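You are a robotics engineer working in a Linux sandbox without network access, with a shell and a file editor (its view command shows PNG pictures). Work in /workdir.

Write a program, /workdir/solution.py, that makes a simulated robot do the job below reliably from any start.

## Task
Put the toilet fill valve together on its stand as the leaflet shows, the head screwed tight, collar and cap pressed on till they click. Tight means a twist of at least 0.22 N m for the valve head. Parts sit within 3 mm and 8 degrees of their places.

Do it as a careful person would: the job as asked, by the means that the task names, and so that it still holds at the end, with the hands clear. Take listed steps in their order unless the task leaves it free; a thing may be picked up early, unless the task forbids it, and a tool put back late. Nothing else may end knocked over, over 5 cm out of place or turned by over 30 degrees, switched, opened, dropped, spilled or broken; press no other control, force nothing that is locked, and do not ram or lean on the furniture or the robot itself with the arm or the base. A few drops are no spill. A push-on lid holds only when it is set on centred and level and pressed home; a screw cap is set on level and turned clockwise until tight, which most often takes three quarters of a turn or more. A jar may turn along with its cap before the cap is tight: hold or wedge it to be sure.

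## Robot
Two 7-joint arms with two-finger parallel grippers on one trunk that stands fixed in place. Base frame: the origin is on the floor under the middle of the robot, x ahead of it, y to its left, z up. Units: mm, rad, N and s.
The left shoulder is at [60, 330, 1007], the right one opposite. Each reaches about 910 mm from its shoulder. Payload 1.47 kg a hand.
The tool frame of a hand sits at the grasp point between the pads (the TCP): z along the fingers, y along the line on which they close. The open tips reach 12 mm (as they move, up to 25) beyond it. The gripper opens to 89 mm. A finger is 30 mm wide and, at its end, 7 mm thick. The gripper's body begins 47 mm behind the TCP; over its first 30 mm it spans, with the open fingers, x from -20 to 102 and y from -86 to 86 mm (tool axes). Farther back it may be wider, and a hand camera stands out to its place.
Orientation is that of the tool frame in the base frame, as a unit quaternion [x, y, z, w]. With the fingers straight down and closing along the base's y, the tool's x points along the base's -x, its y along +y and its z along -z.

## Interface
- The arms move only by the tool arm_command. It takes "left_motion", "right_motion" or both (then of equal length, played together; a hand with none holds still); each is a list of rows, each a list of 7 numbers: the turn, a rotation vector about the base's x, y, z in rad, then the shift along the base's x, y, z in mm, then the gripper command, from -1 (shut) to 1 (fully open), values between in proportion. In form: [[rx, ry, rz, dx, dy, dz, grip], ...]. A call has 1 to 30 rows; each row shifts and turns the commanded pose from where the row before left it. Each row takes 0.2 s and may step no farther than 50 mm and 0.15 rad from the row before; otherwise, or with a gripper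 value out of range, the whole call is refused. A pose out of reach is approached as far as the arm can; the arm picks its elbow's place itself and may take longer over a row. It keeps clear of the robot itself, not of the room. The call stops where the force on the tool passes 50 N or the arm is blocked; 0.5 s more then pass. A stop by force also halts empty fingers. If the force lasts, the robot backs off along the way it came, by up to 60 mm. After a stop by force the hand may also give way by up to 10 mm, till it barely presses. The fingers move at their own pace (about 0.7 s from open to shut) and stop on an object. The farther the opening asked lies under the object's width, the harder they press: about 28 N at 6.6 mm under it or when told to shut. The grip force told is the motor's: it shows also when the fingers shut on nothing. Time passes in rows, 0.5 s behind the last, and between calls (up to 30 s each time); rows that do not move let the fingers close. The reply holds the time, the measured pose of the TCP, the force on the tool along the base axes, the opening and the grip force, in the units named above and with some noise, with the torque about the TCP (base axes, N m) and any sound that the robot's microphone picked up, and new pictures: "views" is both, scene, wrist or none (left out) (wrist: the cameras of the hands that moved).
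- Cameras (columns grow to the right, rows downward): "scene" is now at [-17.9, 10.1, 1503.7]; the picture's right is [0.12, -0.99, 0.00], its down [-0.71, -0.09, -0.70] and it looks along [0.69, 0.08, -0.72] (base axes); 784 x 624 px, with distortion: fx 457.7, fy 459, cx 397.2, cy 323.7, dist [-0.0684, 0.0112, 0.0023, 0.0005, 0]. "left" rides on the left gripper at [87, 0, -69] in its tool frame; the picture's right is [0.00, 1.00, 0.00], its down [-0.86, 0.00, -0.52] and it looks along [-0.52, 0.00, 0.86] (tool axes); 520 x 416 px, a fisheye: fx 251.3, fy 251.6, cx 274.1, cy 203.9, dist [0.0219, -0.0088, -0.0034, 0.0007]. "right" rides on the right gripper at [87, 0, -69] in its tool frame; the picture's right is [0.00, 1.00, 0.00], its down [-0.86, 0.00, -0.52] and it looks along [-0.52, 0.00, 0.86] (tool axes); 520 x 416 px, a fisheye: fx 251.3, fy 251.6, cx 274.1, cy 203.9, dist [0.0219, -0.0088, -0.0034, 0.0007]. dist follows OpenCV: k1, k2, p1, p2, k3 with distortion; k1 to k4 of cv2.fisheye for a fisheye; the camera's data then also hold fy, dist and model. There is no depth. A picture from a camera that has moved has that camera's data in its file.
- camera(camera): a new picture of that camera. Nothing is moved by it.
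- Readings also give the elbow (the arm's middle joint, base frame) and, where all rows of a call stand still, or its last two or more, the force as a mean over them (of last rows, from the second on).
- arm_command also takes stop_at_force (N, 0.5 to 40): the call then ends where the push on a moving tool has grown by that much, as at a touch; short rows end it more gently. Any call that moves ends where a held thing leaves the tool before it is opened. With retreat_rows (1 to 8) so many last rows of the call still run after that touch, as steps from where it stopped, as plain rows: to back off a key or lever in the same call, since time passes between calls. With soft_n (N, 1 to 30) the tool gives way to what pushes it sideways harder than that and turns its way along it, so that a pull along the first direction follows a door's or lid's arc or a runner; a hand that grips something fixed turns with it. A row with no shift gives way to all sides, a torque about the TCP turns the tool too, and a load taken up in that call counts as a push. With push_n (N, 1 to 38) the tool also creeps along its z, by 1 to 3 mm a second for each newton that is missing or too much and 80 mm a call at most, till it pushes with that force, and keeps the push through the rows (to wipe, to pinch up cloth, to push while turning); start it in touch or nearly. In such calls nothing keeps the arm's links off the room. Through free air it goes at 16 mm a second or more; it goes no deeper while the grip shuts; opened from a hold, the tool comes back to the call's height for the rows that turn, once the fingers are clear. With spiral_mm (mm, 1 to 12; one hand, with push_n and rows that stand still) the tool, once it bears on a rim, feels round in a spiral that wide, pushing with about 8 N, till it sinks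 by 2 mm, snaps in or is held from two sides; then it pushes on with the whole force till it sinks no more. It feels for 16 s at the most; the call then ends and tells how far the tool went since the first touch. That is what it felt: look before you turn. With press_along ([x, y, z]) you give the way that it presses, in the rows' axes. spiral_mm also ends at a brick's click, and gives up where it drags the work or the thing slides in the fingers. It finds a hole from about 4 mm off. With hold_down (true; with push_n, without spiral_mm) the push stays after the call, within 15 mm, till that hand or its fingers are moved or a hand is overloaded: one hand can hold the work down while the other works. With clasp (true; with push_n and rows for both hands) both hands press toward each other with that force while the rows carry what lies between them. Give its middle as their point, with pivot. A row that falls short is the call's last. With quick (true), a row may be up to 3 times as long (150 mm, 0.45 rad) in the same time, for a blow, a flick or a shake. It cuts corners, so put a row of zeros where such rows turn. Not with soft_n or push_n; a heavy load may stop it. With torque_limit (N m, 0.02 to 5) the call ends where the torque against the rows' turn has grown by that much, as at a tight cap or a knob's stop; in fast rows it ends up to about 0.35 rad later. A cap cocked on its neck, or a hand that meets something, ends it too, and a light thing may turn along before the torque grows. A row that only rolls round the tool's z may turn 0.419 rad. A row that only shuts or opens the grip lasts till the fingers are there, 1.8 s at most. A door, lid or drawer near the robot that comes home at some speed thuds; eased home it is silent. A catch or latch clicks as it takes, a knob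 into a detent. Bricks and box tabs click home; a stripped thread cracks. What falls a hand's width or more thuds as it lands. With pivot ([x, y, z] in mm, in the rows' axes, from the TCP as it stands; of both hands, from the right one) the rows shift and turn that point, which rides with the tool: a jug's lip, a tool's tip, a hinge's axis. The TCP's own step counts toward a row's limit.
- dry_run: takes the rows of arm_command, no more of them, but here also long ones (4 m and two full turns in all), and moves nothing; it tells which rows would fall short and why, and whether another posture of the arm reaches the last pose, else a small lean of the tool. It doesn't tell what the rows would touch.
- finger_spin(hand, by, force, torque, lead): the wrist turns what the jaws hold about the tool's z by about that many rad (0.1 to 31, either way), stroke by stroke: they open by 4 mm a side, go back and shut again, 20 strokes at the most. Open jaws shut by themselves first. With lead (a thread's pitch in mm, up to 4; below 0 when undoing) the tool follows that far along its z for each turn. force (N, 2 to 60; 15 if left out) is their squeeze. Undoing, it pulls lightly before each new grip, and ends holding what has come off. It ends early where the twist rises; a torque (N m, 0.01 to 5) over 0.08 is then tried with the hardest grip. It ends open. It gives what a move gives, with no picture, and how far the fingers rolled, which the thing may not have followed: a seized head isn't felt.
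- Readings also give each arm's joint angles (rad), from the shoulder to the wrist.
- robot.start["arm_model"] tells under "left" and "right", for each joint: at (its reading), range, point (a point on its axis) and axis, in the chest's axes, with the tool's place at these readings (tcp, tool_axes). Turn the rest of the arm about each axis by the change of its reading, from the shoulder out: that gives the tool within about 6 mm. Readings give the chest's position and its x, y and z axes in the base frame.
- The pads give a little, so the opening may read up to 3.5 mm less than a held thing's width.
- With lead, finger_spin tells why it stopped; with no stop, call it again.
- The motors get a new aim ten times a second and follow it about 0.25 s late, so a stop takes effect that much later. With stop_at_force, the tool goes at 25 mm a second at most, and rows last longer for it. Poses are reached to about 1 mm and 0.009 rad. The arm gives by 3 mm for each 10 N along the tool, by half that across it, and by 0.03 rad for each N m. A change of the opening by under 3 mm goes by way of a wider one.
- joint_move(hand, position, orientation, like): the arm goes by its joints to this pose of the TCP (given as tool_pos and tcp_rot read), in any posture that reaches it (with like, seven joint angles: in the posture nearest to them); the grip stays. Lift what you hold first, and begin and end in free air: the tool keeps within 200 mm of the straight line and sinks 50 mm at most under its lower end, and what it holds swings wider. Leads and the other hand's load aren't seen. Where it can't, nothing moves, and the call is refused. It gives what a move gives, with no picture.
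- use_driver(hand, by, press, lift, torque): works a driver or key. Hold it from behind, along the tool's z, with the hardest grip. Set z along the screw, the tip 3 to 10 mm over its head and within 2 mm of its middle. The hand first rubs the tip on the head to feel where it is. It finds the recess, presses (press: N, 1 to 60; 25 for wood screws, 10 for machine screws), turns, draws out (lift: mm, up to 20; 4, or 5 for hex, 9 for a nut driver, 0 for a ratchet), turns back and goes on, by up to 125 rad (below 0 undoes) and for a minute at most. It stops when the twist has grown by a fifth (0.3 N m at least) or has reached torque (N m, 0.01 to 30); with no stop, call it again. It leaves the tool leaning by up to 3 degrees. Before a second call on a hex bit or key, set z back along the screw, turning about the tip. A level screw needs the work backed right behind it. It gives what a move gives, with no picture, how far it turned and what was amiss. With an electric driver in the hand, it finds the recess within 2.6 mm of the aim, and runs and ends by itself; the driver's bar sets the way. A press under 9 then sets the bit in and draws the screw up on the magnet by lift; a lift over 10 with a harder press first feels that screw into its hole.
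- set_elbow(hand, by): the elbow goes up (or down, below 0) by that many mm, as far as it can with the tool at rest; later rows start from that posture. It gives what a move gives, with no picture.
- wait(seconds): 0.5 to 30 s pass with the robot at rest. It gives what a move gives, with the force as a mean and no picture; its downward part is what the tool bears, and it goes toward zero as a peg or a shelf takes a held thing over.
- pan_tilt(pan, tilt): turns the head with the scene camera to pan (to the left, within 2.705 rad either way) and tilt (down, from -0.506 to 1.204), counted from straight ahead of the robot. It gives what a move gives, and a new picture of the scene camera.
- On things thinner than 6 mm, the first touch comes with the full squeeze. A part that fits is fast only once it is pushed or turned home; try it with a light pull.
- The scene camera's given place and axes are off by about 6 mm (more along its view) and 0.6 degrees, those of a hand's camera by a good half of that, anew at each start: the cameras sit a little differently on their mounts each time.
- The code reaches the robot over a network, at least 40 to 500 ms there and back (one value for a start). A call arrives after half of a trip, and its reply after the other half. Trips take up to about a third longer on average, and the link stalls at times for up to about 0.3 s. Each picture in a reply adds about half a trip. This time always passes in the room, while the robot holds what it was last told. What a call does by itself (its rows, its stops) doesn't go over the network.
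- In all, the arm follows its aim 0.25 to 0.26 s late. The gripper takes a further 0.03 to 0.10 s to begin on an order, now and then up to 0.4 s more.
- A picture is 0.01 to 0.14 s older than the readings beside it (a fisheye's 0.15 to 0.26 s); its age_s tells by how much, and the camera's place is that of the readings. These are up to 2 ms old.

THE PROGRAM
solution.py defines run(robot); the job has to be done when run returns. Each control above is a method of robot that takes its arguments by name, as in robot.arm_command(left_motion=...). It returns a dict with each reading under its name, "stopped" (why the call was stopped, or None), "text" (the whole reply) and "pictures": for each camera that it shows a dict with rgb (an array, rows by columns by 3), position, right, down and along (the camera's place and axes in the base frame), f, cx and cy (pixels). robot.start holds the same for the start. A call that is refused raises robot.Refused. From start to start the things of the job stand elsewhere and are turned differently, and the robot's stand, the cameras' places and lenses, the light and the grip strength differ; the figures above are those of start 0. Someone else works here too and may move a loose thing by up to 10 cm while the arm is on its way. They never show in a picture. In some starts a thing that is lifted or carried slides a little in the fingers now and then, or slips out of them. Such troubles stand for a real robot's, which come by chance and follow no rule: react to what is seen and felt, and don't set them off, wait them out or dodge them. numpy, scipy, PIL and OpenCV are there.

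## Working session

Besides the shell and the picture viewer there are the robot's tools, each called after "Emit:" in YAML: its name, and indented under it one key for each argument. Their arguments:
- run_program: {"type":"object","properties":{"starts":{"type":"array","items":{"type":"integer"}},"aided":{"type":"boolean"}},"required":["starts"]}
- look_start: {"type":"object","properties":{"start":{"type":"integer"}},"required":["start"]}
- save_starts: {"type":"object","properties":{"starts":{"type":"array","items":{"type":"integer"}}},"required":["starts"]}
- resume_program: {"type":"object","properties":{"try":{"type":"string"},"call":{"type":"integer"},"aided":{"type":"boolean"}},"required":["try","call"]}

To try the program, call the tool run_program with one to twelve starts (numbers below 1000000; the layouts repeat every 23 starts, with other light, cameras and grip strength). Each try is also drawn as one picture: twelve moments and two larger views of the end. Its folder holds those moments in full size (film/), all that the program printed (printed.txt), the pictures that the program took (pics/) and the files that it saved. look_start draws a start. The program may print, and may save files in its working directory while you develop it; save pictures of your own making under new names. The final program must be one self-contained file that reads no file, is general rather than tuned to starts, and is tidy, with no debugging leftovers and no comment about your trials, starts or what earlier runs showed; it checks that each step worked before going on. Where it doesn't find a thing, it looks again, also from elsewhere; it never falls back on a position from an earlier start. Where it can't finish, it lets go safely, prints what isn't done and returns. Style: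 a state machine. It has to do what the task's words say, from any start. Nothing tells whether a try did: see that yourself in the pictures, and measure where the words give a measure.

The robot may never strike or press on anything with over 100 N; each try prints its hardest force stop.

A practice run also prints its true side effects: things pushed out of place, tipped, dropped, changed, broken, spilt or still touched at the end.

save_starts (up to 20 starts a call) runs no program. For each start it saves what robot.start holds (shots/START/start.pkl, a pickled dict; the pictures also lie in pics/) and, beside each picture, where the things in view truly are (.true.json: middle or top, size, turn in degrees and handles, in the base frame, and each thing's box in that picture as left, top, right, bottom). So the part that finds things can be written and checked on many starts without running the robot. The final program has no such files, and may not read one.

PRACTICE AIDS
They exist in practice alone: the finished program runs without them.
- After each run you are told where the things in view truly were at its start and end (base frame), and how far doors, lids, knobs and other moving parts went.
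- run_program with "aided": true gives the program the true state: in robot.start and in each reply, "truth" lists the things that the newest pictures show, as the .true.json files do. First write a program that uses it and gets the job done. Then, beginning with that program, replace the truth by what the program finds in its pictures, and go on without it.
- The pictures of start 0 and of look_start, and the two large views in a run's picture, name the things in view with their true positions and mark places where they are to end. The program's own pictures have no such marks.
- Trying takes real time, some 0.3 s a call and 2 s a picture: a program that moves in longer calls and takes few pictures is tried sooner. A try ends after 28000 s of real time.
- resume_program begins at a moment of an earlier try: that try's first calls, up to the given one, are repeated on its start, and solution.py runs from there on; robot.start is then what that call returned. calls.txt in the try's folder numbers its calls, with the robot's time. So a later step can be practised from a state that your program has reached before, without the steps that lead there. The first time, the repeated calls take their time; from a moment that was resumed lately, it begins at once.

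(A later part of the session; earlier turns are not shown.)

```bash
cd /workdir; cat build.sh stub.py devrun.py drill.py ed.py brief.sh calls.sh upset2.py; ls runs
```

```text
cat /workdir/src/[a-z]_*.py > /workdir/valve.py
import sys; sys.path.insert(0,'/workdir')
import devrun
def run(robot): devrun.drive(robot)
"""development wrapper: logs, saves views and job states; not part of the final program"""
import sys,pickle,io,time,zlib,os,traceback
sys.path.insert(0,'/workdir')
import valve
from valve import *
np.set_printoptions(precision=2,suppress=True,linewidth=220)
KINDS={k.name:k for k in THINGS}; SHAPES={k.name:k.shape for k in THINGS}
TN={'stand':'valve stand'}
class Spy:
    def __init__(s,robot):
        s.r=robot; s.start=robot.start; s.Refused=robot.Refused; s.n=0; s.truth={}; s.fresh={}; s.t=0; s.verbose=True; s.side=None
        s.see(robot.start)
    def see(s,rep):
        if rep.get('truth') is not None and rep.get('pictures'):
            s.fresh={t['name']:t for t in rep['truth']}
            for n,t in s.fresh.items():
                o=s.truth.get(n)
                if o and np.linalg.norm(np.subtract(o['centre'],t['centre'])[:2])>4 and t['centre'][2]<790 or o and n=='valve stand' and apart(o['centre'],t['centre'])>4: print('      [truth] moved',n,o['centre'],'->',t['centre'],'tilt',t['tilt'])
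            s.truth.update(s.fresh)
    def __getattr__(s,name):
        f=getattr(s.r,name)
        def g(**kw):
            s.n+=1
            try: rep=f(**kw)
            except s.Refused as e: print('   REFUSED',name,e); raise
            s.t=rep.get('time',s.t); s.see(rep); s.last=rep
            side=kw.get('hand') or ('left' if 'left_motion' in kw else 'right' if 'right_motion' in kw else None)
            side=s.side=side or getattr(s,'side',None)
            heard=[l for l in rep['text'].split('\n') if l.startswith('heard')]
            if side and side+'_tool_pos' in rep and (s.verbose or rep['stopped'] or heard):
                rows=np.array(kw.get(side+'_motion',[[0]*7]))
                opt={k:v for k,v in kw.items() if k in('stop_at_force','torque_limit','views')}
                print(f"    #{s.n} {s.t:.0f} {side[0]} {name[:1]} d={rows[:,3:6].sum(0).round(1)} r={rows[:,2].sum():.2f} p={rep[side+'_tool_pos']} F={rep.get(side+'_mean force',rep[side+'_force'])} Tz={rep[side+'_wrist_torque'][2]} w={rep[side+'_grip_width']}",*opt.values(),*heard,('STOP '+rep['stopped'][:70]) if rep['stopped'] else '', rep[side+'_joint angles'] if name[0]=='j' else '')
            return rep
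        return g
class P(pickle.Pickler):
    def persistent_id(s,o):
        if isinstance(o,Kind): return ('k',o.name)
        if isinstance(o,Shape): return ('s',[n for n,x in SHAPES.items() if x is o][0])
        if isinstance(o,Spy): return ('r',)
        if isinstance(o,dict) and 'pictures' in o: return ('d',{k:v for k,v in o.items() if k not in('pictures','truth','arm_model')})
class U(pickle.Unpickler):
    spy=None
    def persistent_load(s,i): return KINDS[i[1]] if i[0]=='k' else SHAPES[i[1]] if i[0]=='s' else i[1] if i[0]=='d' else s.spy
def dumps(o): b=io.BytesIO(); P(b).dump(o); return b.getvalue()
def loads(b,spy=None): u=U(io.BytesIO(b)); u.spy=spy; return u.load()
def err(spy,kind,foot,rot=None):
    t=spy.fresh.get(TN.get(kind.name,kind.name))
    if t is None or foot is None: return ''
    c=foot+(np.eye(3) if rot is None else rot)[:,2]*kind.shape.height/2
    return f"err={(c-t['centre']).round(1)} tilt={t['tilt']}"
def instrument(spy,job,log):
    look=Arm.look
    def look2(arm):
        v=look(arm); pic=dict(spy.last['pictures'][arm.side]); pic['rgb']=cv2.imencode('.png',pic['rgb'])[1]
        log['views'].append(dict(n=spy.n,state=log['now'],pic=pic,side=arm.side,job=dumps(job),truth=spy.fresh)); return v
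    Arm.look=look2
    obs=World.observe
    def obs2(w,view,kinds,*a,**k):
        r=obs(w,view,kinds,*a,**k)
        def d(kk):
            b=w.best(kk); t=spy.truth.get(TN.get(kk.name,kk.name))
            if b is None: return f"{kk.name.split()[-1]}:-"
            return f"{kk.name.split()[-1]}{'*' if kk in r else ''}:{b.evidence:.1f}/"+(f"{apart(b.foot,t['centre']):.0f}" if t else f"{b.foot[0]:.0f},{b.foot[1]:.0f}")
        print('   observe',' '.join(d(kk) for kk in kinds)); return r
    World.observe=obs2
    def wrap(owner,name,fmt):
        if not hasattr(owner,name): return
        f=getattr(owner,name)
        def g(*a,**k):
            r=f(*a,**k); print('  ',name,fmt(r,*a)); return r
        setattr(owner,name,g)
    wrap(valve,'calibrate',lambda r,*a:f"{len(a[0])} views mount={(r[0]*[57.3,57.3,57.3,1,1,1]).round(2)} foot={r[1]} misfit={r[2]:.2f} "+err(spy,STAND,r[1]))
    wrap(valve,'fit_held',lambda r,v,b,*a:f"shift={r[0].foot-b.foot} lean={np.degrees(np.arccos(min(1,r[0].rot[2,2]))):.1f} support={r[1]:.2f} "+err(spy,job.part,r[0].foot,r[0].rot))
    wrap(World,'height_on_stand',lambda r,w,v,k,*a:f"{k.name} {r} stand "+err(spy,STAND,w.where(STAND))+f" true={spy.fresh.get(k.name)}")
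    wrap(Job,'plan',lambda r,j:f"{j.part.name} {j.take.arm.side} tilt={j.take.tilt} az={j.take.azimuth:.2f}->{j.give.azimuth:.2f} cost={j.take.cost:.1f}+{j.give.cost:.1f} spot={j.spot}")
    wrap(Planner,'stroke',lambda r,p:f"{r[0].arm.side} tilt={r[0].tilt} sweep={r[1]:.1f}")
    loc=valve.locate
    def loc2(view,bodies,others,reach):
        r=loc(view,bodies,others,reach)
        if sys._getframe(1).f_code.co_name not in('sightings',): print(f"   locate shift={r[0]-bodies[0].foot} support={r[1]:.2f}",err(spy,STAND,r[0]))
        return r
    valve.locate=loc2
def drive(robot,resume=None,verbose=True,until=None,state=None,script=None):
    import importlib
    spy=Spy(robot); spy.verbose=verbose; log=dict(views=[],states={},now='')
    if resume:
        old=pickle.load(open(f'/workdir/runs/{resume[0]}/log.pkl','rb')); name,blob=old['states'][resume[1]]
        job=loads(blob,spy); spy.n=resume[1]; st=getattr(job,state or name)
    else: job=Job(spy); st=job.begin
    instrument(spy,job,log); t0=time.time()
    real=sys.stdout; sys.stdout=open('log.txt','w')
    try:
        if script: spy.state=st; script(job,spy); st=None
        while st:
            log['now']=st.__name__; log['states'][spy.n]=log['states'].get(spy.n) or (st.__name__,dumps(job))
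            print(f"== {st.__name__} [{job.todo[0].name if job.todo else ''}] call {spy.n} t={spy.t:.0f} real={time.time()-t0:.0f} cpu={time.process_time():.0f}")
            if until and until(job,st.__name__): break
            st=job.step(st) if hasattr(job,'step') else st()
    except Exception: traceback.print_exc(file=sys.stdout)
    finally:
        pickle.dump(log,open('log.pkl','wb')); sys.stdout.close(); sys.stdout=real
        L=open('log.txt').read().split('\n')
        from collections import Counter
        print(dict(Counter(l[:60] for l in L if l.startswith(('Setback','Trace','Not done','The fill')))))
"""development drill: each part is let fall once in front of the stand; the job has to get it back upright into the hand"""
import sys; sys.path.insert(0,'/workdir')
import devrun,valve
from valve import *
def install(order,tilted=False):
    fell=set(); real=Job.offer; init=Job.__init__
    def init2(s,r): init(s,r); s.todo=[PARTS[i] for i in order]
    Job.__init__=init2
    def nxt(s):
        s.todo.pop(0); s.steps=s.searches=0
        return s.choose if s.todo else s.finish
    def offer(s):
        arm=s.arm
        if s.part not in fell:
            fell.add(s.part); s.go(arm,*s.planner.viewpoint(s.give,s.part,(0,0.5,-0.5,1,-1)))
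            print('DRILL drop',s.part.name,arm.place,'stand',s.world.where(STAND))
            arm.open_to(arm.width+8); arm.open_to(0); s.check_grip()
        s.go(arm,*s.planner.viewpoint(s.give,s.part,(0,0.5,-0.5,1,-1))); view=arm.look(); s.check_grip()
        body,support=valve.fit_held(view,arm.carried(),arm.rot[:,1])
        print('DRILL back',s.part.name,'steps',s.steps,'true tilt',s.robot.fresh.get(s.part.name,{}).get('tilt'))
        s.put_aside()(); return nxt(s)
    Job.offer=offer
    fin=Job.finish
    def finish(s):
        if len(s.todo)>1:
            print('DRILL lost',s.part.name,s.robot.truth.get(s.part.name))
            if s.arm.load is not None: s.attempt(lambda: s.put_aside()())
            s.world.note(s.part,None); return nxt(s)
        if s.todo: print('DRILL lost',s.part.name,s.robot.truth.get(s.part.name))
        return fin(s)
    Job.finish=finish
def run(robot):
    rng=np.random.default_rng(int(abs(robot.start['left_tool_pos'][0])*10))
    install(rng.permutation(7)); devrun.drive(robot)
    print(''.join(l for l in open('log.txt') if l.startswith('DRILL') and 'drop' not in l))
def sub(p,*pairs):
    s=open(p).read()
    for a,b in pairs:
        assert s.count(a)==1,(p,a,s.count(a))
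        s=s.replace(a,b)
    open(p,'w').write(s)
def between(p,a,b,new):
    s=open(p).read(); i=s.index(a); j=s.index(b,i) if b else len(s); open(p,'w').write(s[:i]+new+s[j:])
A,B,C,D,E,F,G=('/workdir/src/'+n+'.py' for n in 'a_base b_arm c_view d_things e_world f_plan g_job'.split())
# brief.sh RUN [width]: states and notes, no moves
d=$(ls -d /workdir/runs/$1 | tail -1); f=$d/log.txt; [ -f $f ] || f=$d/printed.txt
grep -v '^    #' $f | sed 's/ real=.*//; s/true={.name.: .[a-z ]*., .centre.: /true=/; s/, .size.*tilt.:/ tilt/; s/, .foot_top_z.*//' | cut -c1-${2:-150}
# calls.sh RUN from to: all lines between two calls
d=$(ls -d /workdir/runs/$1 | tail -1); f=$d/log.txt; [ -f $f ] || f=$d/printed.txt
awk -v a=$2 -v b=$3 '/^    #/{n=substr($1,2)+0} n>=a&&n<=b' $f | sed 's/STOP stopped in row/STOP/; s/(.* hand): the force on the tool changed.*//; s/ r=0.00//; s/ r=-0.00//; s/ real=.*//; s/true={.name.: .[a-z ]*., .centre.: /true=/; s/, .size.*tilt.:/ tilt/; s/, .foot_top_z.*//; s/  */ /g' | cut -c1-${4:-150}
"""true and false candidates for fallen parts: python upset2.py NAMES [maxper]"""
from crops import *
import multiprocessing as mp,glob,os
RUNS=[os.path.basename(d) for d in sorted(glob.glob('runs/03[3-9]_start*')+glob.glob('runs/04*_start*')) if os.path.exists(d+'/log.pkl')]
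def load1(run): return pickle.load(open(f'runs/{run}/log.pkl','rb'))['views']
def one(a):
    run,names,per=a; out=[]; cnt={}
    for r in load1(run):
        job=None
        for k in PARTS:
            t=r['truth'].get(k.name)
            if k.name.split()[-1] not in names or t is None or not 700<t['centre'][2]<776: continue
            c=np.array(t['centre']); d=np.linalg.norm(np.array(r['pic']['position'])-c)
            key=(k.name,t['tilt'],tuple((c[:2]/20).round()),int(np.log(d)*3.3))
            if d>480 or cnt.get(key,0)>=per: continue
            if job is None: job,arm,view=opened(r); W=job.world; col=None
            if not job.todo or not(t['tilt']>0 or k is job.part and k in W.upset): continue
            ring=np.array([c+heading(a)*k.shape.radius for a in range(6)])
            if pick_pixels(view.free,view.project(ring)).min()<1 or arm.load is not None: continue
            cnt[key]=cnt.get(key,0)+1
            col=col or W.colours(view); W.upset.add(k); W.guesses[k]=[]
            S=W.sightings(col,k,()); tr=[s for s in S if apart(s[1],c)<20]; fa=[s for s in S if apart(s[1],c)>=20]
            sp=[s for s in col.spots(k,W.middle(),560,False) if apart(s[1],c)<25]
            st=tr[0][2] if tr else None; b=max(st,key=lambda s:s[0]) if st else None
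            out.append(dict(run=run,n=r['n'],k=k.name,tilt=t['tilt'],d=d,spot=sp[0][0] if sp else 0,score=tr[0][0] if tr else 0,fit=b[0] if b else 0,lean=np.degrees(b[2]) if b else -1,
                 fits=[st[0][0],st[1][0],max(s[0] for s in st[2:])] if st else None,false=fa[0][0] if fa else 0,ffit=max(s[0] for s in fa[0][2]) if fa else 0,fplace=fa[0][1][:2].round() if fa else None))
    return out
if __name__=='__main__':
    with mp.Pool(2) as p: R=sum(p.map(one,[(r,sys.argv[1].split(','),int(sys.argv[2]) if len(sys.argv)>2 else 1) for r in RUNS],1),[])
    pickle.dump(R,open('/tmp/up_'+sys.argv[1]+'.pkl','wb')); bad=0
    for x in sorted(R,key=lambda x:(x['k'],x['tilt'],x['d'])):
        wrong=x['score']>0 and abs(x['lean']-x['tilt'])>35 and not(x['k']=='float cup' and abs(x['lean']-x['tilt'])>170); weak=x['score']<0.4 or x['false']>0.7*x['score']; bad+=wrong or weak
        if wrong or weak or len(sys.argv)>3: print(f"{x['run'][1:]:11s} {x['n']:4d} {x['k'].split()[-1]:6s} t{x['tilt']:3d} d{x['d']:.0f} spot {x['spot']:.2f} score {x['score']:.2f} lean {x['lean']:3.0f} fits {np.round(x['fits'] or 0,2)} | false {x['false']:.2f} fit {x['ffit']:.2f} {x['fplace']} {'WRONG' if wrong else ''}")
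    print(bad,'of',len(R))
002_start1
004_start3
005_start3
006_start2
007_start2
008_start2
009_start2
010_start2
011_start2
012_start2
013_start2
014_start2
015_start0
016_start0
017_start0
018_start0
019_start0
020_start0
021_start0
022_start0
023_start0
024_start0
025_start0
026_start1
026_start14
026_start3
026_start6
027_start1
028_start10
028_start12
028_start14
028_start6
029_start10
030_start10
031_start10
032_start10
033_start0
033_start2
033_start20
033_start8
034_start10
034_start14
034_start17
034_start3
035_start1
035_start13
035_start16
035_start19
035_start4
035_start5
035_start7
035_start9
```

```bash
cd /workdir; sh calls.sh 035_start9 922 945 220; ls runs/035_start9 | head; sed -n 928,940p runs/035_start9/calls.txt | cut -c1-300
```

```text
 #922 1814 r a d=[ 0. 0. -129.9] p=[762.0, -175.7, 809.8] F=[0.7, 0.5, -0.6] Tz=0.0 w=40.9 5 
 #923 1815 r w d=[0 0 0] p=[762.0, -175.7, 809.5] F=[-0.22, -0.11, -0.01] Tz=0.01 w=40.9 
 observe seal*:2.0/5
 #925 1816 r a d=[-0.1 1. 0. ] p=[761.9, -174.8, 808.4] F=[0.4, 0.9, 0.2] Tz=-0.01 w=40.9 
 #926 1819 r a d=[ 0. 0. -37.] p=[763.0, -174.6, 770.7] F=[-0.5, -0.5, -0.3] Tz=0.02 w=40.9 4 
 #927 1820 r a d=[0. 0. 0.] p=[763.4, -173.4, 772.0] F=[-0.28, 0.0, 0.66] Tz=0.05 w=27.2 
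 #928 1822 r a d=[ 0. 0. 50.] p=[762.5, -173.2, 821.0] F=[0.0, 0.4, -0.2] Tz=0.02 w=27.2 
== set_down [valve seal] call 928 t=1822
 REFUSED joint_move it found no way there; nothing moved
 #930 1824 r a d=[ 0. 0. 186.9] p=[762.2, -172.5, 960.8] F=[1.2, -0.6, 0.0] Tz=0.0 w=27.2 
 #931 1830 r a d=[-51. 100.8 -0. ] r=-2.07 p=[710.7, -72.6, 959.5] F=[-0.3, 0.2, 0.4] Tz=0.03 w=27.2 
 #932 1836 r a d=[ -0. 0. -146.1] p=[711.6, -72.4, 814.4] F=[0.2, -0.4, 0.0] Tz=-0.05 w=27.2 6 
 #933 1838 r a d=[ -0. 0. -34.1] p=[711.1, -73.5, 780.8] F=[-0.1, 0.0, 0.0] Tz=-0.03 w=27.2 6 
 #934 1839 r w d=[0 0 0] p=[711.1, -73.6, 781.0] F=[-0.19, -0.28, -0.04] Tz=-0.01 w=27.2 
 [truth] moved valve seal [761.0, -169.0, 749.0] -> [729.0, -88.0, 783.0] tilt 38
 observe stand:2.0/1 washer:2.0/1 cup:2.0/1 filter*:2.0/2 head*:2.0/1 cap:2.0/1 holder:2.0/1
 #936 1843 r a d=[0. 0. 5.4] p=[711.0, -73.8, 784.6] F=[-0.2, 0.3, 0.1] Tz=-0.03 w=27.2 4 
 #937 1846 r a d=[ 0. 0. -18.] p=[711.9, -72.0, 767.7] F=[-0.7, 0.5, 2.7] Tz=-0.02 w=27.2 4 
 #938 1847 r a d=[ 0.3 1.2 -48.6] p=[711.6, -71.1, 768.1] F=[-1.2, 0.2, -0.4] Tz=0.09 w=27.2 STOP 2 (right hand): the force on the tool passed its limit 
 #939 1848 r a d=[0. 0. 0.] p=[712.0, -71.5, 767.4] F=[-0.04, 0.16, 0.57] Tz=0.03 w=40.6 
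 #940 1850 r a d=[ 0. 0. 70.] p=[712.5, -70.9, 836.0] F=[-1.0, -0.2, -0.4] Tz=-0.03 w=40.6 
 #941 1851 r w d=[0 0 0] p=[712.8, -71.5, 835.9] F=[0.02, 0.22, 0.02] Tz=0.0 w=40.6 
 [truth] moved valve seal [729.0, -88.0, 783.0] -> [722.0, -80.0, 749.0] tilt 0
 observe seal*:2.0/1
== choose [valve seal] call 942 t=1851
 plan valve seal right tilt=0.6 az=0.36->0.54 cost=0.8+0.5 spot=None
== approach [valve seal] call 942 t=1851
 #943 1856 r a d=[ 0. 0. 171.] p=[712.7, -70.4, 1007.5] F=[0.1, -0.6, -0.1] Tz=0.02 w=40.6 
 #944 1858 r j d=[0 0 0] p=[721.4, -80.6, 1009.0] F=[-0.1, 0.2, 0.5] Tz=-0.01 w=40.6 [0.379, 0.408, -0.021, 1.632, 0.019, 0.504, -0.014]
 #945 1862 r a d=[ 0. 0. -70.] p=[720.3, -79.9, 938.5] F=[-1.0, 0.5, 0.2] Tz=-0.01 w=40.6 6 
calls.txt
film
film.png
log.pkl
log.txt
pics
printed.txt
solution.py
928 1824.5 s arm_command
929 1829.5 s arm_command
930 1836.1 s arm_command
931 1838.1 s arm_command
932 1839.2 s wait
933 1839.2 s camera
934 1843.3 s arm_command
935 1845.7 s arm_command
936 1846.8 s arm_command
937 1848.3 s arm_command
938 1850.3 s arm_command
939 1851.4 s wait
940 1851.5 s camera
```

```bash
cd /workdir; sh brief.sh 035_start4 170 | grep -n -i "setback\|DRILL" | awk -F: '{print $1": "$2$3$4}' | cut -c1-140 | uniq -f1 -c | head -80
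```

```text
      1 59: DRILL drop lock collar [681.  -20.9 950.1] stand [697.51  82.78 738.74]
      1 60: Setback the lock collar is not in the fingers as it should be.
     16 68: Setback the fingers have not shut on the lock collar as they should.
      1 175: DRILL lost lock collar {'name' 'lock collar', 'centre' [709.0, -6.0, 748.0] tilt 0
      1 179: Setback the right arm was stopped stopped (right hand)
      1 195: DRILL drop valve head [658.3 -62.  958.8] stand [ 737.6  -118.76  738.74]
      1 196: Setback the valve head is not in the fingers as it should be.
      1 213: DRILL back valve head steps 15 true tilt 0
      1 224: DRILL drop valve cap [ 655.8 -187.   976.3] stand [ 738.55 -117.8   738.74]
      1 225: Setback the valve cap is not in the fingers as it should be.
     21 236: Setback the right arm was stopped stopped (right hand)
      1 339: DRILL lost valve cap {'name' 'valve cap', 'centre' [719.0, -466.0, 764.0] tilt 90
      1 348: DRILL drop inlet filter [653.3 -64.1 972.9] stand [ 737.65 -118.85  738.74]
      1 349: Setback the inlet filter is not in the fingers as it should be.
      1 362: Setback the right arm was stopped stopped (right hand)
      1 389: Setback the inlet filter is out of reach.
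      1 401: Setback the right arm was stopped stopped (right hand)
      2 404: Setback the inlet filter is out of reach.
      1 430: DRILL lost inlet filter {'name' 'inlet filter', 'centre' [688.0, -110.0, 774.0] tilt 180
      1 439: DRILL drop float cup [648.7 -65.3 967.1] stand [ 737.49 -118.69  738.74]
      1 440: Setback the float cup is not in the fingers as it should be.
      1 453: Setback the right arm was stopped stopped (right hand)
      1 492: DRILL back float cup steps 25 true tilt 180
      1 503: DRILL drop cone washer [677.5 -27.6 949.4] stand [ 737.7  -118.68  738.74]
      1 504: Setback the cone washer is not in the fingers as it should be.
      2 523: Setback the right arm was stopped stopped (right hand)
      1 670: DRILL lost cone washer {'name' 'cone washer', 'centre' [524.0, 44.0, 747.0] tilt 0
      5 674: Setback the right arm was stopped stopped (right hand)
      1 702: Setback the right arm was stopped stopped in row 23 (right hand)
      1 710: Setback the right arm was stopped stopped in row 22 (right hand)
      1 718: Setback the right arm was stopped stopped in row 25 (right hand)
      1 726: Setback the right arm was stopped stopped in row 22 (right hand)
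      2 734: Setback the right arm was stopped stopped in row 23 (right hand)
      1 750: Setback the right arm was stopped stopped in row 25 (right hand)
      5 758: Setback the right arm was stopped stopped in row 23 (right hand)
      1 798: Setback the right arm was stopped stopped in row 24 (right hand)
      1 806: Setback the right arm was stopped stopped in row 23 (right hand)
      1 808: DRILL lost valve seal {'name' 'valve seal', 'centre' [696.0, -408.0, 749.0] tilt 0
```

```bash
cd /workdir; sh brief.sh 035_start4 170 | sed -n 175,194p; echo ...; sh brief.sh 035_start4 170 | sed -n 504,540p;  echo ...; sh brief.sh 035_start4 170 | sed -n 660,712p
```

```text
DRILL lost lock collar {'name': 'lock collar', 'centre': [709.0, -6.0, 748.0] tilt 0
== choose [valve head] call 331 t=497
   plan valve head right tilt=0.85 az=0.20->0.58 cost=0.1+0.1 spot=None
== approach [valve head] call 331 t=497
Setback: the right arm was stopped: stopped (right hand): the held thing left the tool; the commanded pose is now the measured one.
== recover [valve head] call 333 t=500
== choose [valve head] call 337 t=505
   plan valve head right tilt=0.85 az=0.20->0.58 cost=-0.7+0.1 spot=None
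== approach [valve head] call 337 t=505
      [truth] moved valve stand [697.0, 83.0, 822.0] -> [738.0, -119.0, 822.0] tilt 0
      [truth] moved valve seal [710.0, -128.0, 749.0] -> [696.0, -408.0, 749.0] tilt 0
      [truth] moved lock collar [709.0, -6.0, 748.0] -> [759.0, 323.0, 748.0] tilt 0
   observe stand*:0.5/1 washer:2.0/2 cup:2.0/5 filter*:2.0/3 head*:2.0/1 seal:2.0/286 cap:2.0/2 holder:2.0/1
   plan valve head right tilt=0.6 az=0.65->0.30 cost=4.0+0.5 spot=None
== approach [valve head] call 341 t=511
   observe stand*:1.0/0 washer*:2.0/3 cup:2.0/5 filter*:2.0/1 head*:2.0/1 seal:2.0/286 cap*:2.0/2 holder*:2.0/4
   plan valve head right tilt=0.6 az=0.65->0.30 cost=3.2+0.5 spot=None
== grasp [valve head] call 347 t=521
   observe head*:2.0/1
== offer [valve head] call 356 t=540
...
Setback: the cone washer is not in the fingers as it should be.
== recover [cone washer] call 780 t=1527
== review [cone washer] call 784 t=1532
   observe stand*:2.0/0
== inspect [cone washer] call 788 t=1536
   height_on_stand cone washer None stand  true=None
   observe stand*:2.0/0 washer*:0.9/172 cup:2.0/0 filter*:0.4/5 head*:2.0/1 seal*:2.0/1 cap*:2.0/8 holder:2.0/1
== choose [cone washer] call 790 t=1538
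   plan cone washer left tilt=-0.6 az=1.59->0.80 cost=5.5+4.6 spot=[564.33  46.44 738.74]
== approach [cone washer] call 790 t=1538
   observe stand*:2.0/3 washer*:1.8/172 cup*:2.0/3 filter*:0.4/1 head*:2.0/1 seal*:2.0/4 cap*:2.0/8 holder*:2.0/1
   plan cone washer left tilt=-0.6 az=1.59->0.80 cost=4.7+4.6 spot=[564.33  46.44 738.74]
== grasp [cone washer] call 796 t=1558
   observe washer:1.8/172
== choose [cone washer] call 801 t=1583
== search [cone washer] call 801 t=1583
   observe stand:2.0/3 washer:0.5/162 cup:2.0/3 filter:0.4/1 head:2.0/1 seal:2.0/4 cap:2.0/8 holder:2.0/1
   observe stand*:2.0/1 washer*:1.4/171 cup*:2.0/1 filter*:0.4/1 head*:2.0/1 seal*:2.0/2 cap*:2.0/8 holder*:2.0/1
   observe stand*:2.0/0 washer*:2.0/172 cup*:2.0/0 filter*:0.4/1 head*:2.0/2 seal*:2.0/0 cap*:2.0/6 holder*:2.0/2
Setback: the right arm was stopped: stopped (right hand): the force on the tool passed its limit at 50 N (the readings are from after the stop); the commanded pose is now
== recover [cone washer] call 814 t=1639
== choose [cone washer] call 815 t=1640
   plan cone washer left tilt=-0.6 az=1.59->0.80 cost=6.0+4.6 spot=[564.33  48.7  738.74]
== approach [cone washer] call 815 t=1640
   observe stand*:2.0/3 washer*:2.0/172 cup*:2.0/3 filter*:0.4/1 head*:2.0/2 seal*:2.0/5 cap*:2.0/6 holder*:2.0/1
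   plan cone washer left tilt=-0.6 az=1.59->0.80 cost=4.7+4.6 spot=[564.33  48.7  738.74]
== grasp [cone washer] call 821 t=1650
   observe washer:2.0/172
== choose [cone washer] call 826 t=1676
== search [cone washer] call 826 t=1676
   observe stand:2.0/3 washer:0.5/162 cup:2.0/3 filter:0.4/1 head:2.0/2 seal:2.0/5 cap:2.0/6 holder:2.0/1
   observe stand*:2.0/0 washer*:1.5/173 cup*:2.0/1 filter*:0.4/4 head*:2.0/2 seal*:2.0/1 cap*:2.0/23 holder*:2.0/1
   observe stand*:2.0/0 washer*:2.0/173 cup*:2.0/0 filter*:0.4/4 head*:2.0/2 seal*:2.0/0 cap*:2.0/2 holder*:2.0/2
   observe stand*:2.0/1 washer*:2.0/172 cup*:2.0/2 filter*:0.4/4 head*:2.0/3 seal*:2.0/1 cap*:2.0/2 holder*:2.0/3
   observe stand*:2.0/1 washer*:2.0/172 cup*:2.0/2 filter*:0.4/5 head*:2.0/2 seal*:2.0/1 cap*:2.0/1 holder*:2.0/2
== choose [cone washer] call 844 t=1739
   plan cone washer left tilt=-0.6 az=1.59->0.81 cost=6.0+4.6 spot=[564.33  54.54 738.74]
...
   observe stand*:2.0/3 washer*:1.8/172 cup*:2.0/3 filter*:0.6/1 head*:2.0/1 seal*:2.0/5 cap*:2.0/1 holder*:2.0/1
   plan cone washer left tilt=-0.6 az=1.59->0.81 cost=4.7+4.6 spot=[564.33  53.61 738.74]
== grasp [cone washer] call 1057 t=2463
   observe washer:1.8/172
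== choose [cone washer] call 1062 t=2486
   plan cone washer left tilt=0.0 az=1.10->-0.50 cost=9.2+0.0 spot=[564.33  53.61 738.74]
== approach [cone washer] call 1062 t=2486
   observe stand*:2.0/2 washer*:0.9/172 cup*:2.0/2 filter*:0.6/1 head*:2.0/1 seal:2.0/5 cap:2.0/1 holder*:2.0/1
   plan cone washer left tilt=-0.6 az=1.59->0.81 cost=5.5+4.6 spot=[564.33  53.61 738.74]
== approach [cone washer] call 1068 t=2497
DRILL lost cone washer {'name': 'cone washer', 'centre': [524.0, 44.0, 747.0] tilt 0
== choose [valve seal] call 1068 t=2497
   plan valve seal right tilt=1.1 az=-0.13->0.30 cost=1.9+0.0 spot=None
== approach [valve seal] call 1068 t=2497
Setback: the right arm was stopped: stopped (right hand): the force on the tool passed its limit at 50 N (the readings are from after the stop); the commanded pose is now
== recover [valve seal] call 1070 t=2514
== choose [valve seal] call 1071 t=2516
   plan valve seal right tilt=1.1 az=-0.13->0.30 cost=1.9+0.0 spot=None
== approach [valve seal] call 1071 t=2516
Setback: the right arm was stopped: stopped (right hand): the force on the tool passed its limit at 50 N (the readings are from after the stop); the commanded pose is now
== recover [valve seal] call 1072 t=2517
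== choose [valve seal] call 1073 t=2518
   plan valve seal right tilt=1.1 az=-0.13->0.30 cost=1.9+0.0 spot=None
== approach [valve seal] call 1073 t=2518
Setback: the right arm was stopped: stopped (right hand): the force on the tool passed its limit at 50 N (the readings are from after the stop); the commanded pose is now
== recover [valve seal] call 1074 t=2520
== choose [valve seal] call 1075 t=2522
   plan valve seal right tilt=1.1 az=-0.13->0.30 cost=1.9+0.0 spot=None
== approach [valve seal] call 1075 t=2522
Setback: the right arm was stopped: stopped (right hand): the force on the tool passed its limit at 50 N (the readings are from after the stop); the commanded pose is now
== recover [valve seal] call 1076 t=2523
== choose [valve seal] call 1077 t=2524
   plan valve seal right tilt=1.1 az=-0.13->0.30 cost=1.9+0.0 spot=None
== approach [valve seal] call 1077 t=2524
Setback: the right arm was stopped: stopped (right hand): the force on the tool passed its limit at 50 N (the readings are from after the stop); the commanded pose is now
== recover [valve seal] call 1078 t=2526
== choose [valve seal] call 1079 t=2528
   plan valve seal right tilt=1.1 az=-0.13->0.30 cost=1.9+0.0 spot=None
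== approach [valve seal] call 1079 t=2528
   observe stand*:2.0/6 washer*:0.2/260 cup:2.0/2 filter:0.6/1 head:2.0/1 seal*:2.0/1 cap*:2.0/3 holder:2.0/1
   plan valve seal right tilt=1.1 az=-0.12->0.29 cost=0.3+0.0 spot=None
== grasp [valve seal] call 1083 t=2532
Setback: the right arm was stopped: stopped in row 23 (right hand): the arm was blocked (forearm on something outside); the commanded pose is now the measured one.
== recover [valve seal] call 1086 t=2548
== choose [valve seal] call 1088 t=2553
   plan valve seal right tilt=1.1 az=-0.12->0.29 cost=0.3+0.0 spot=None
== approach [valve seal] call 1088 t=2553
   observe stand*:2.0/3 washer*:0.2/261 cup:2.0/2 filter:0.6/1 head:2.0/1 seal*:2.0/1 cap*:2.0/3 holder:2.0/1
   plan valve seal right tilt=1.1 az=-0.12->0.30 cost=0.3+0.0 spot=None
== grasp [valve seal] call 1092 t=2557
Setback: the right arm was stopped: stopped in row 22 (right hand): the arm was blocked (forearm on something outside); the commanded pose is now the measured one.
== recover [valve seal] call 1095 t=2573
== choose [valve seal] call 1097 t=2578
```

View /workdir/runs/035_start4/film.png

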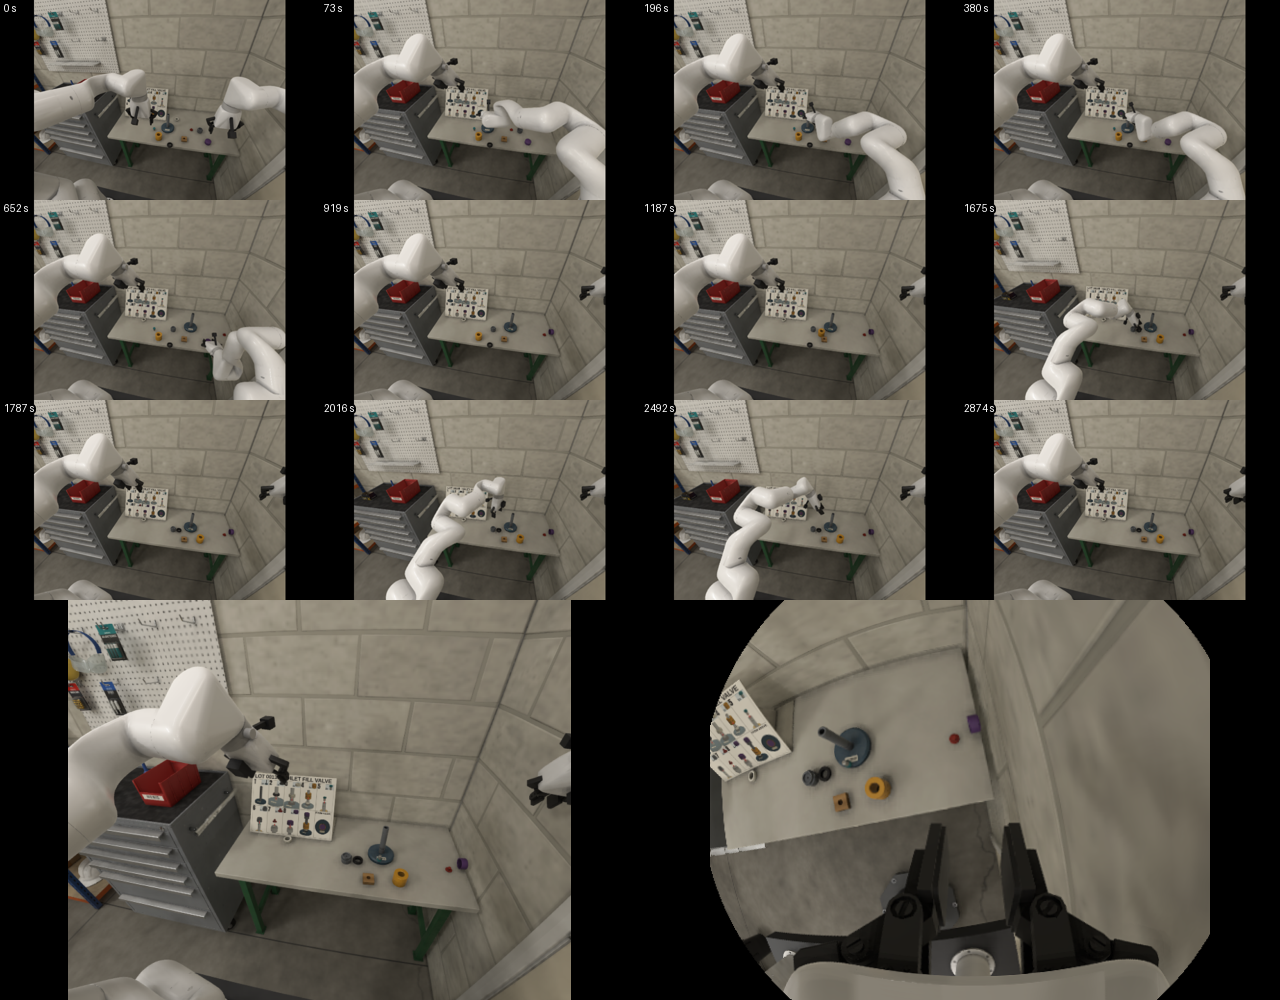

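```bash
cd /workdir; sh calls.sh 035_start4 322 341 170; cat crops.py; cat fallstat.py; for r in 5 13; do sh brief.sh 035_start$r 140 | grep -n "out of reach" | head -3; done
```

```text
 #322 484 r w d=[0 0 0] p=[603.0, 23.1, 950.7] F=[-0.27, 0.02, 0.21] Tz=0.03 w=88.6 
 observe stand*:2.0/1
== inspect [lock collar] call 323 t=484
 #324 486 r w d=[0 0 0] p=[603.0, 23.1, 950.6] F=[0.13, 0.05, -0.08] Tz=0.01 w=88.6 
 height_on_stand lock collar 149.16341006102337 stand err=[-0.4 1.3 -0.8] tilt=0 true=[709.0, -6.0, 748.0] tilt 0
== regrip [lock collar] call 325 t=486
 #326 488 r j d=[0 0 0] p=[687.0, 78.2, 993.4] F=[-0.3, 0.8, 0.1] Tz=-0.01 w=88.6 [0.579, 0.553, 0.005, 1.812, 0.03, -0.321, -0.028]
 #327 489 r a d=[0. 0. 0.] p=[687.0, 78.3, 994.0] F=[0.15, 0.01, 0.09] Tz=0.03 w=52.8 
 #328 490 r a d=[0. 0. 0.] p=[687.0, 78.3, 993.9] F=[-0.05, 0.05, -0.29] Tz=0.0 w=52.8 
 #329 495 r a d=[ 0. 0. -78.1] p=[686.7, 78.0, 916.3] F=[0.3, -0.1, 0.6] Tz=-0.01 w=52.8 4 
 #330 496 r a d=[ 0.2 -0. -1.1] p=[686.9, 78.2, 915.1] F=[-0.7, -0.5, 0.0] Tz=-0.03 w=52.8 
 #331 497 r a d=[0. 0. 0.] p=[687.2, 77.5, 915.2] F=[0.39, -0.9, -0.08] Tz=0.16 w=24.1 
Setback: the fingers have not shut on the lock collar as they should.
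== recover [lock collar] call 331 t=497
DRILL lost lock collar {'name': 'lock collar', 'centre': [709.0, -6.0, 748.0] tilt 0
== choose [valve head] call 331 t=497
 plan valve head right tilt=0.85 az=0.20->0.58 cost=0.1+0.1 spot=None
== approach [valve head] call 331 t=497
 #332 499 r a d=[ 0. 0. 34.2] p=[686.2, 78.0, 943.2] F=[-0.1, 1.7, -15.1] Tz=0.01 w=24.1 
 #333 500 r j d=[0 0 0] p=[711.4, -180.8, 964.1] F=[0.2, -0.8, -0.6] Tz=0.09 w=0.3 STOP stopped (right hand): the held thing left the tool; the commanded pose [0.206, 0.3
Setback: the right arm was stopped: stopped (right hand): the held thing left the tool; the commanded pose is now the measured one.
== recover [valve head] call 333 t=500
 #334 502 r w d=[0 0 0] p=[709.1, -178.0, 960.2] F=[0.03, -0.05, -0.15] Tz=-0.03 w=0.3 
 #335 502 r a d=[0. 0. 0.] p=[709.1, -177.9, 960.4] F=[-0.08, -0.19, -0.02] Tz=-0.01 w=0.3 
 #336 504 r a d=[0. 0. 0.] p=[709.1, -177.9, 960.4] F=[-0.09, 0.07, 0.06] Tz=0.03 w=38.1 
 #337 505 r a d=[ 0. 0. 18.5] p=[709.0, -177.7, 978.8] F=[-0.7, -0.6, 0.0] Tz=0.0 w=38.1 
== choose [valve head] call 337 t=505
 plan valve head right tilt=0.85 az=0.20->0.58 cost=-0.7+0.1 spot=None
== approach [valve head] call 337 t=505
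 #338 507 r j d=[0 0 0] p=[700.2, -200.4, 939.2] F=[0.0, 0.7, 0.0] Tz=-0.05 w=38.1 [0.222, 0.333, -0.023, 2.147, -0.005, -0.19, 0.012]
 #339 509 r a d=[0. 0. 0.] p=[700.4, -202.3, 939.1] F=[-0.16, -0.18, -0.18] Tz=0.0 w=88.7 
 #340 511 r w d=[0 0 0] p=[700.4, -202.3, 939.1] F=[0.14, -0.22, -0.26] Tz=-0.02 w=88.7 
 [truth] moved valve stand [697.0, 83.0, 822.0] -> [738.0, -119.0, 822.0] tilt 0
 [truth] moved valve seal [710.0, -128.0, 749.0] -> [696.0, -408.0, 749.0] tilt 0
 [truth] moved lock collar [709.0, -6.0, 748.0] -> [759.0, 323.0, 748.0] tilt 0
 observe stand*:0.5/1 washer:2.0/2 cup:2.0/5 filter*:2.0/3 head*:2.0/1 seal:2.0/286 cap:2.0/2 holder:2.0/1
 plan valve head right tilt=0.6 az=0.65->0.30 cost=4.0+0.5 spot=None
== approach [valve head] call 341 t=511
from views import *
def items(runs):
    for run in runs:
        for r in load(run):
            for k in PARTS:
                t=r['truth'].get(k.name)
                if t is None or t['centre'][2]<700 or t['centre'][2]>776: continue
                yield run,r,k,t
def crop(view,c,R=45,size=250):
    p=view.project(np.array(c,float)[None])[0]; r=R*250/np.linalg.norm(view.place-c); s=size/2/r
    im=cv2.warpAffine(view.image,np.array([[s,0,size/2-s*p[0]],[0,s,size/2-s*p[1]]]),(size,size),flags=cv2.INTER_CUBIC)
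    return np.clip((np.clip(im,0,255)/255.)**0.8*255,0,255).astype(np.uint8)
if __name__=='__main__':
    name,tilts,dmax,per=sys.argv[1],sys.argv[2].split(','),float(sys.argv[3]),int(sys.argv[4]); ims=[]; cnt={}
    for run,r,k,t in items(sys.argv[5:]):
        if k.name.split()[-1]!=name or str(t['tilt']) not in tilts: continue
        d=np.linalg.norm(np.array(r['pic']['position'])-t['centre'])
        key=(run,t['tilt'],d<190)
        if d>dmax or cnt.get(key,0)>=per: continue
        job,arm,view=opened(r)
        if pick_pixels(view.free,view.project(np.array([t['centre']],float)))[0]<1: continue
        cnt[key]=cnt.get(key,0)+1
        im=crop(view,t['centre'],k.shape.radius+16); cv2.putText(im,f"{run[4:]} {r['n']} t{t['tilt']} d{d:.0f}",(3,14),0,0.45,(255,255,0),1); ims.append((t['tilt'],im))
    sheet([i for _,i in sorted(ims,key=lambda x:x[0])][:30],cols=6)
import sys,re,glob,numpy as np
for f in sorted(glob.glob('runs/%s*/log.txt'%sys.argv[1])):
    L=open(f).read().split('\n')
    for i,l in enumerate(L):
        m=re.match(r'DRILL drop (.*) \[(.*)\] stand \[(.*)\]',l)
        if not m: continue
        p=np.array(m[2].split(),float); st=np.array(m[3].split(),float); r=None
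        for x in L[i:]:
            mm=re.match(r'.*moved '+m[1]+r' \[.*\] -> \[(.*)\] tilt (\d+)',x)
            if mm: r=np.array(mm[1].split(','),float),int(mm[2]); break
            if x.startswith('DRILL') and x!=l: break
        print(f[9:16],f"{m[1]:13s} from {p.round()}", 'unseen' if r is None else f"to {r[0]} tilt {r[1]:3d} went {np.linalg.norm(r[0][:2]-p[:2]):.0f} from stand {np.linalg.norm(r[0][:2]-st[:2]):.0f}")
93:Setback: the valve seal is out of reach.
101:Setback: the valve seal is out of reach.
109:Setback: the valve seal is out of reach.
262:Setback: the valve seal is out of reach.
270:Setback: the valve seal is out of reach.
278:Setback: the valve seal is out of reach.
```

```bash
cd /workdir; export OMP_NUM_THREADS=1; python fallstat.py 035 2>&1 | head -70; python fallstat.py 03[34] 2>&1 | head -30
```

```text
start1/ cone washer   from [666. -36. 949.] to [653. -64. 747.] tilt 180 went 31 from stand 95
start1/ inlet filter  from [664. -34. 971.] to [669. -50. 749.] tilt  79 went 17 from stand 95
start1/ float cup     from [667. -40. 967.] to [667. -52. 765.] tilt   0 went 12 from stand 97
start1/ valve head    from [ 686. -221.  958.] to [ 692. -218.  763.] tilt  87 went 6 from stand 95
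start1/ valve seal    from [ 685. -221.  979.] to [ 691. -217.  749.] tilt   0 went 8 from stand 95
start1/ lock collar   from [633. -74. 950.] to [644. -69. 760.] tilt  90 went 12 from stand 98
start1/ valve cap     from [710. -25. 977.] to [720. -31. 754.] tilt   0 went 12 from stand 98
start13 valve head    from [ 666. -182.  955.] to [ 678. -181.  757.] tilt   0 went 12 from stand 101
start13 cone washer   from [641.   4. 950.] to [640. -45. 754.] tilt 154 went 49 from stand 76
start13 lock collar   from [642.   7. 952.] to [651.   3. 748.] tilt   0 went 10 from stand 101
start13 valve cap     from [ 676. -175.  980.] to [ 674. -168.  761.] tilt  19 went 7 from stand 90
start13 valve seal    from [641.   7. 978.] to [666. -22. 749.] tilt 121 went 39 from stand 72
start13 inlet filter  from [643.   7. 969.] to [763. -11. 749.] tilt  79 went 122 from stand 93
start13 float cup     from [644.   4. 967.] to [570.  91. 765.] tilt   0 went 114 from stand 221
start16 valve head    from [ 674. -130.  959.] to [ 715. -135.  763.] tilt  87 went 41 from stand 105
start16 inlet filter  from [ 671. -129.  970.] to [ 694. -127.  749.] tilt  79 went 23 from stand 97
start16 valve cap     from [ 668. -130.  974.] to [ 669. -116.  754.] tilt 180 went 14 from stand 91
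start16 lock collar   from [624. -46. 950.] to [615. -61. 748.] tilt   0 went 17 from stand 91
start16 cone washer   from [ 679. -147.  948.] to [ 319. -511.    7.] tilt   0 went 512 from stand 613
start16 float cup     from [636.  54. 967.] to [590. -62. 765.] tilt 180 went 125 from stand 115
start16 valve seal    from [679.  73. 975.] to [690.  75. 749.] tilt 121 went 11 from stand 107
start19 float cup     from [ 518. -355.  965.] to [ 517. -372.  765.] tilt   0 went 17 from stand 89
start19 inlet filter  from [ 484. -462.  971.] to [ 557. -319.  749.] tilt  79 went 161 from stand 125
start19 valve seal    from [ 524. -356.  976.] to [ 522. -321.  749.] tilt 121 went 35 from stand 137
start19 valve head    from [ 478. -461.  957.] to [ 455. -627.  763.] tilt  87 went 167 from stand 222
start19 valve cap     from [ 478. -462.  978.] to [ 469. -381.  754.] tilt   0 went 81 from stand 126
start19 cone washer   from [ 526. -358.  948.] to [ 559. -316.  747.] tilt 180 went 54 from stand 133
start4/ lock collar   from [681. -21. 950.] to [709.  -6. 748.] tilt   0 went 32 from stand 90
start4/ valve head    from [658. -62. 959.] to [649. -59. 757.] tilt   0 went 10 from stand 107
start4/ valve cap     from [ 656. -187.  976.] to [ 719. -466.  764.] tilt  90 went 286 from stand 349
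start4/ inlet filter  from [653. -64. 973.] to [ 688. -110.  774.] tilt 180 went 58 from stand 50
start4/ float cup     from [649. -65. 967.] to [643. -40. 765.] tilt   0 went 26 from stand 123
start4/ cone washer   from [678. -28. 949.] unseen
start5/ valve seal    from [ 640. -111.  982.] to [615. -82. 749.] tilt 121 went 39 from stand 83
start5/ inlet filter  from [ 644. -109.  975.] to [549. -78. 749.] tilt  79 went 100 from stand 128
start5/ cone washer   from [641.  85. 950.] to [649.  80. 747.] tilt   0 went 10 from stand 98
start5/ lock collar   from [639.  88. 951.] to [648.  81. 748.] tilt   0 went 11 from stand 96
start5/ valve cap     from [644.  88. 978.] to [648. 108. 754.] tilt   0 went 20 from stand 119
start5/ valve head    from [ 638. -103.  956.] to [ 640. -106.  757.] tilt   0 went 4 from stand 107
start5/ float cup     from [638.  92. 966.] to [674. 136. 765.] tilt   0 went 57 from stand 146
start7/ valve cap     from [688. -30. 976.] to [732. -23. 754.] tilt   0 went 45 from stand 101
start7/ float cup     from [605. 105. 967.] to [607. 124. 765.] tilt   0 went 19 from stand 109
start7/ valve seal    from [605. 102. 978.] to [628.  86. 749.] tilt 121 went 28 from stand 79
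start7/ lock collar   from [603. 103. 950.] to [611.  87. 752.] tilt  14 went 17 from stand 95
start7/ cone washer   from [687. -28. 950.] to [614.  34. 747.] tilt 180 went 95 from stand 99
start7/ inlet filter  from [685. -29. 971.] to [846. 106. 756.] tilt 170 went 210 from stand 145
start7/ valve head    from [686. -28. 957.] to [699. -22. 759.] tilt   5 went 14 from stand 99
start9/ float cup     from [614.  96. 967.] to [666. 178. 768.] tilt  90 went 97 from stand 123
start9/ valve cap     from [626.  17. 981.] to [638.  30. 761.] tilt  20 went 18 from stand 82
start9/ cone washer   from [612. 106. 951.] to [622. 101. 747.] tilt   0 went 11 from stand 98
start9/ valve head    from [654. -21. 958.] to [673. -30. 757.] tilt   0 went 21 from stand 101
start9/ inlet filter  from [647. -25. 970.] to [546.  18. 749.] tilt  79 went 109 from stand 173
start9/ lock collar   from [636. 141. 952.] to [647. 115. 748.] tilt 180 went 28 from stand 83
start9/ valve seal    from [630.  15. 983.] to [ 761. -169.  749.] tilt 121 went 226 from stand 239
```

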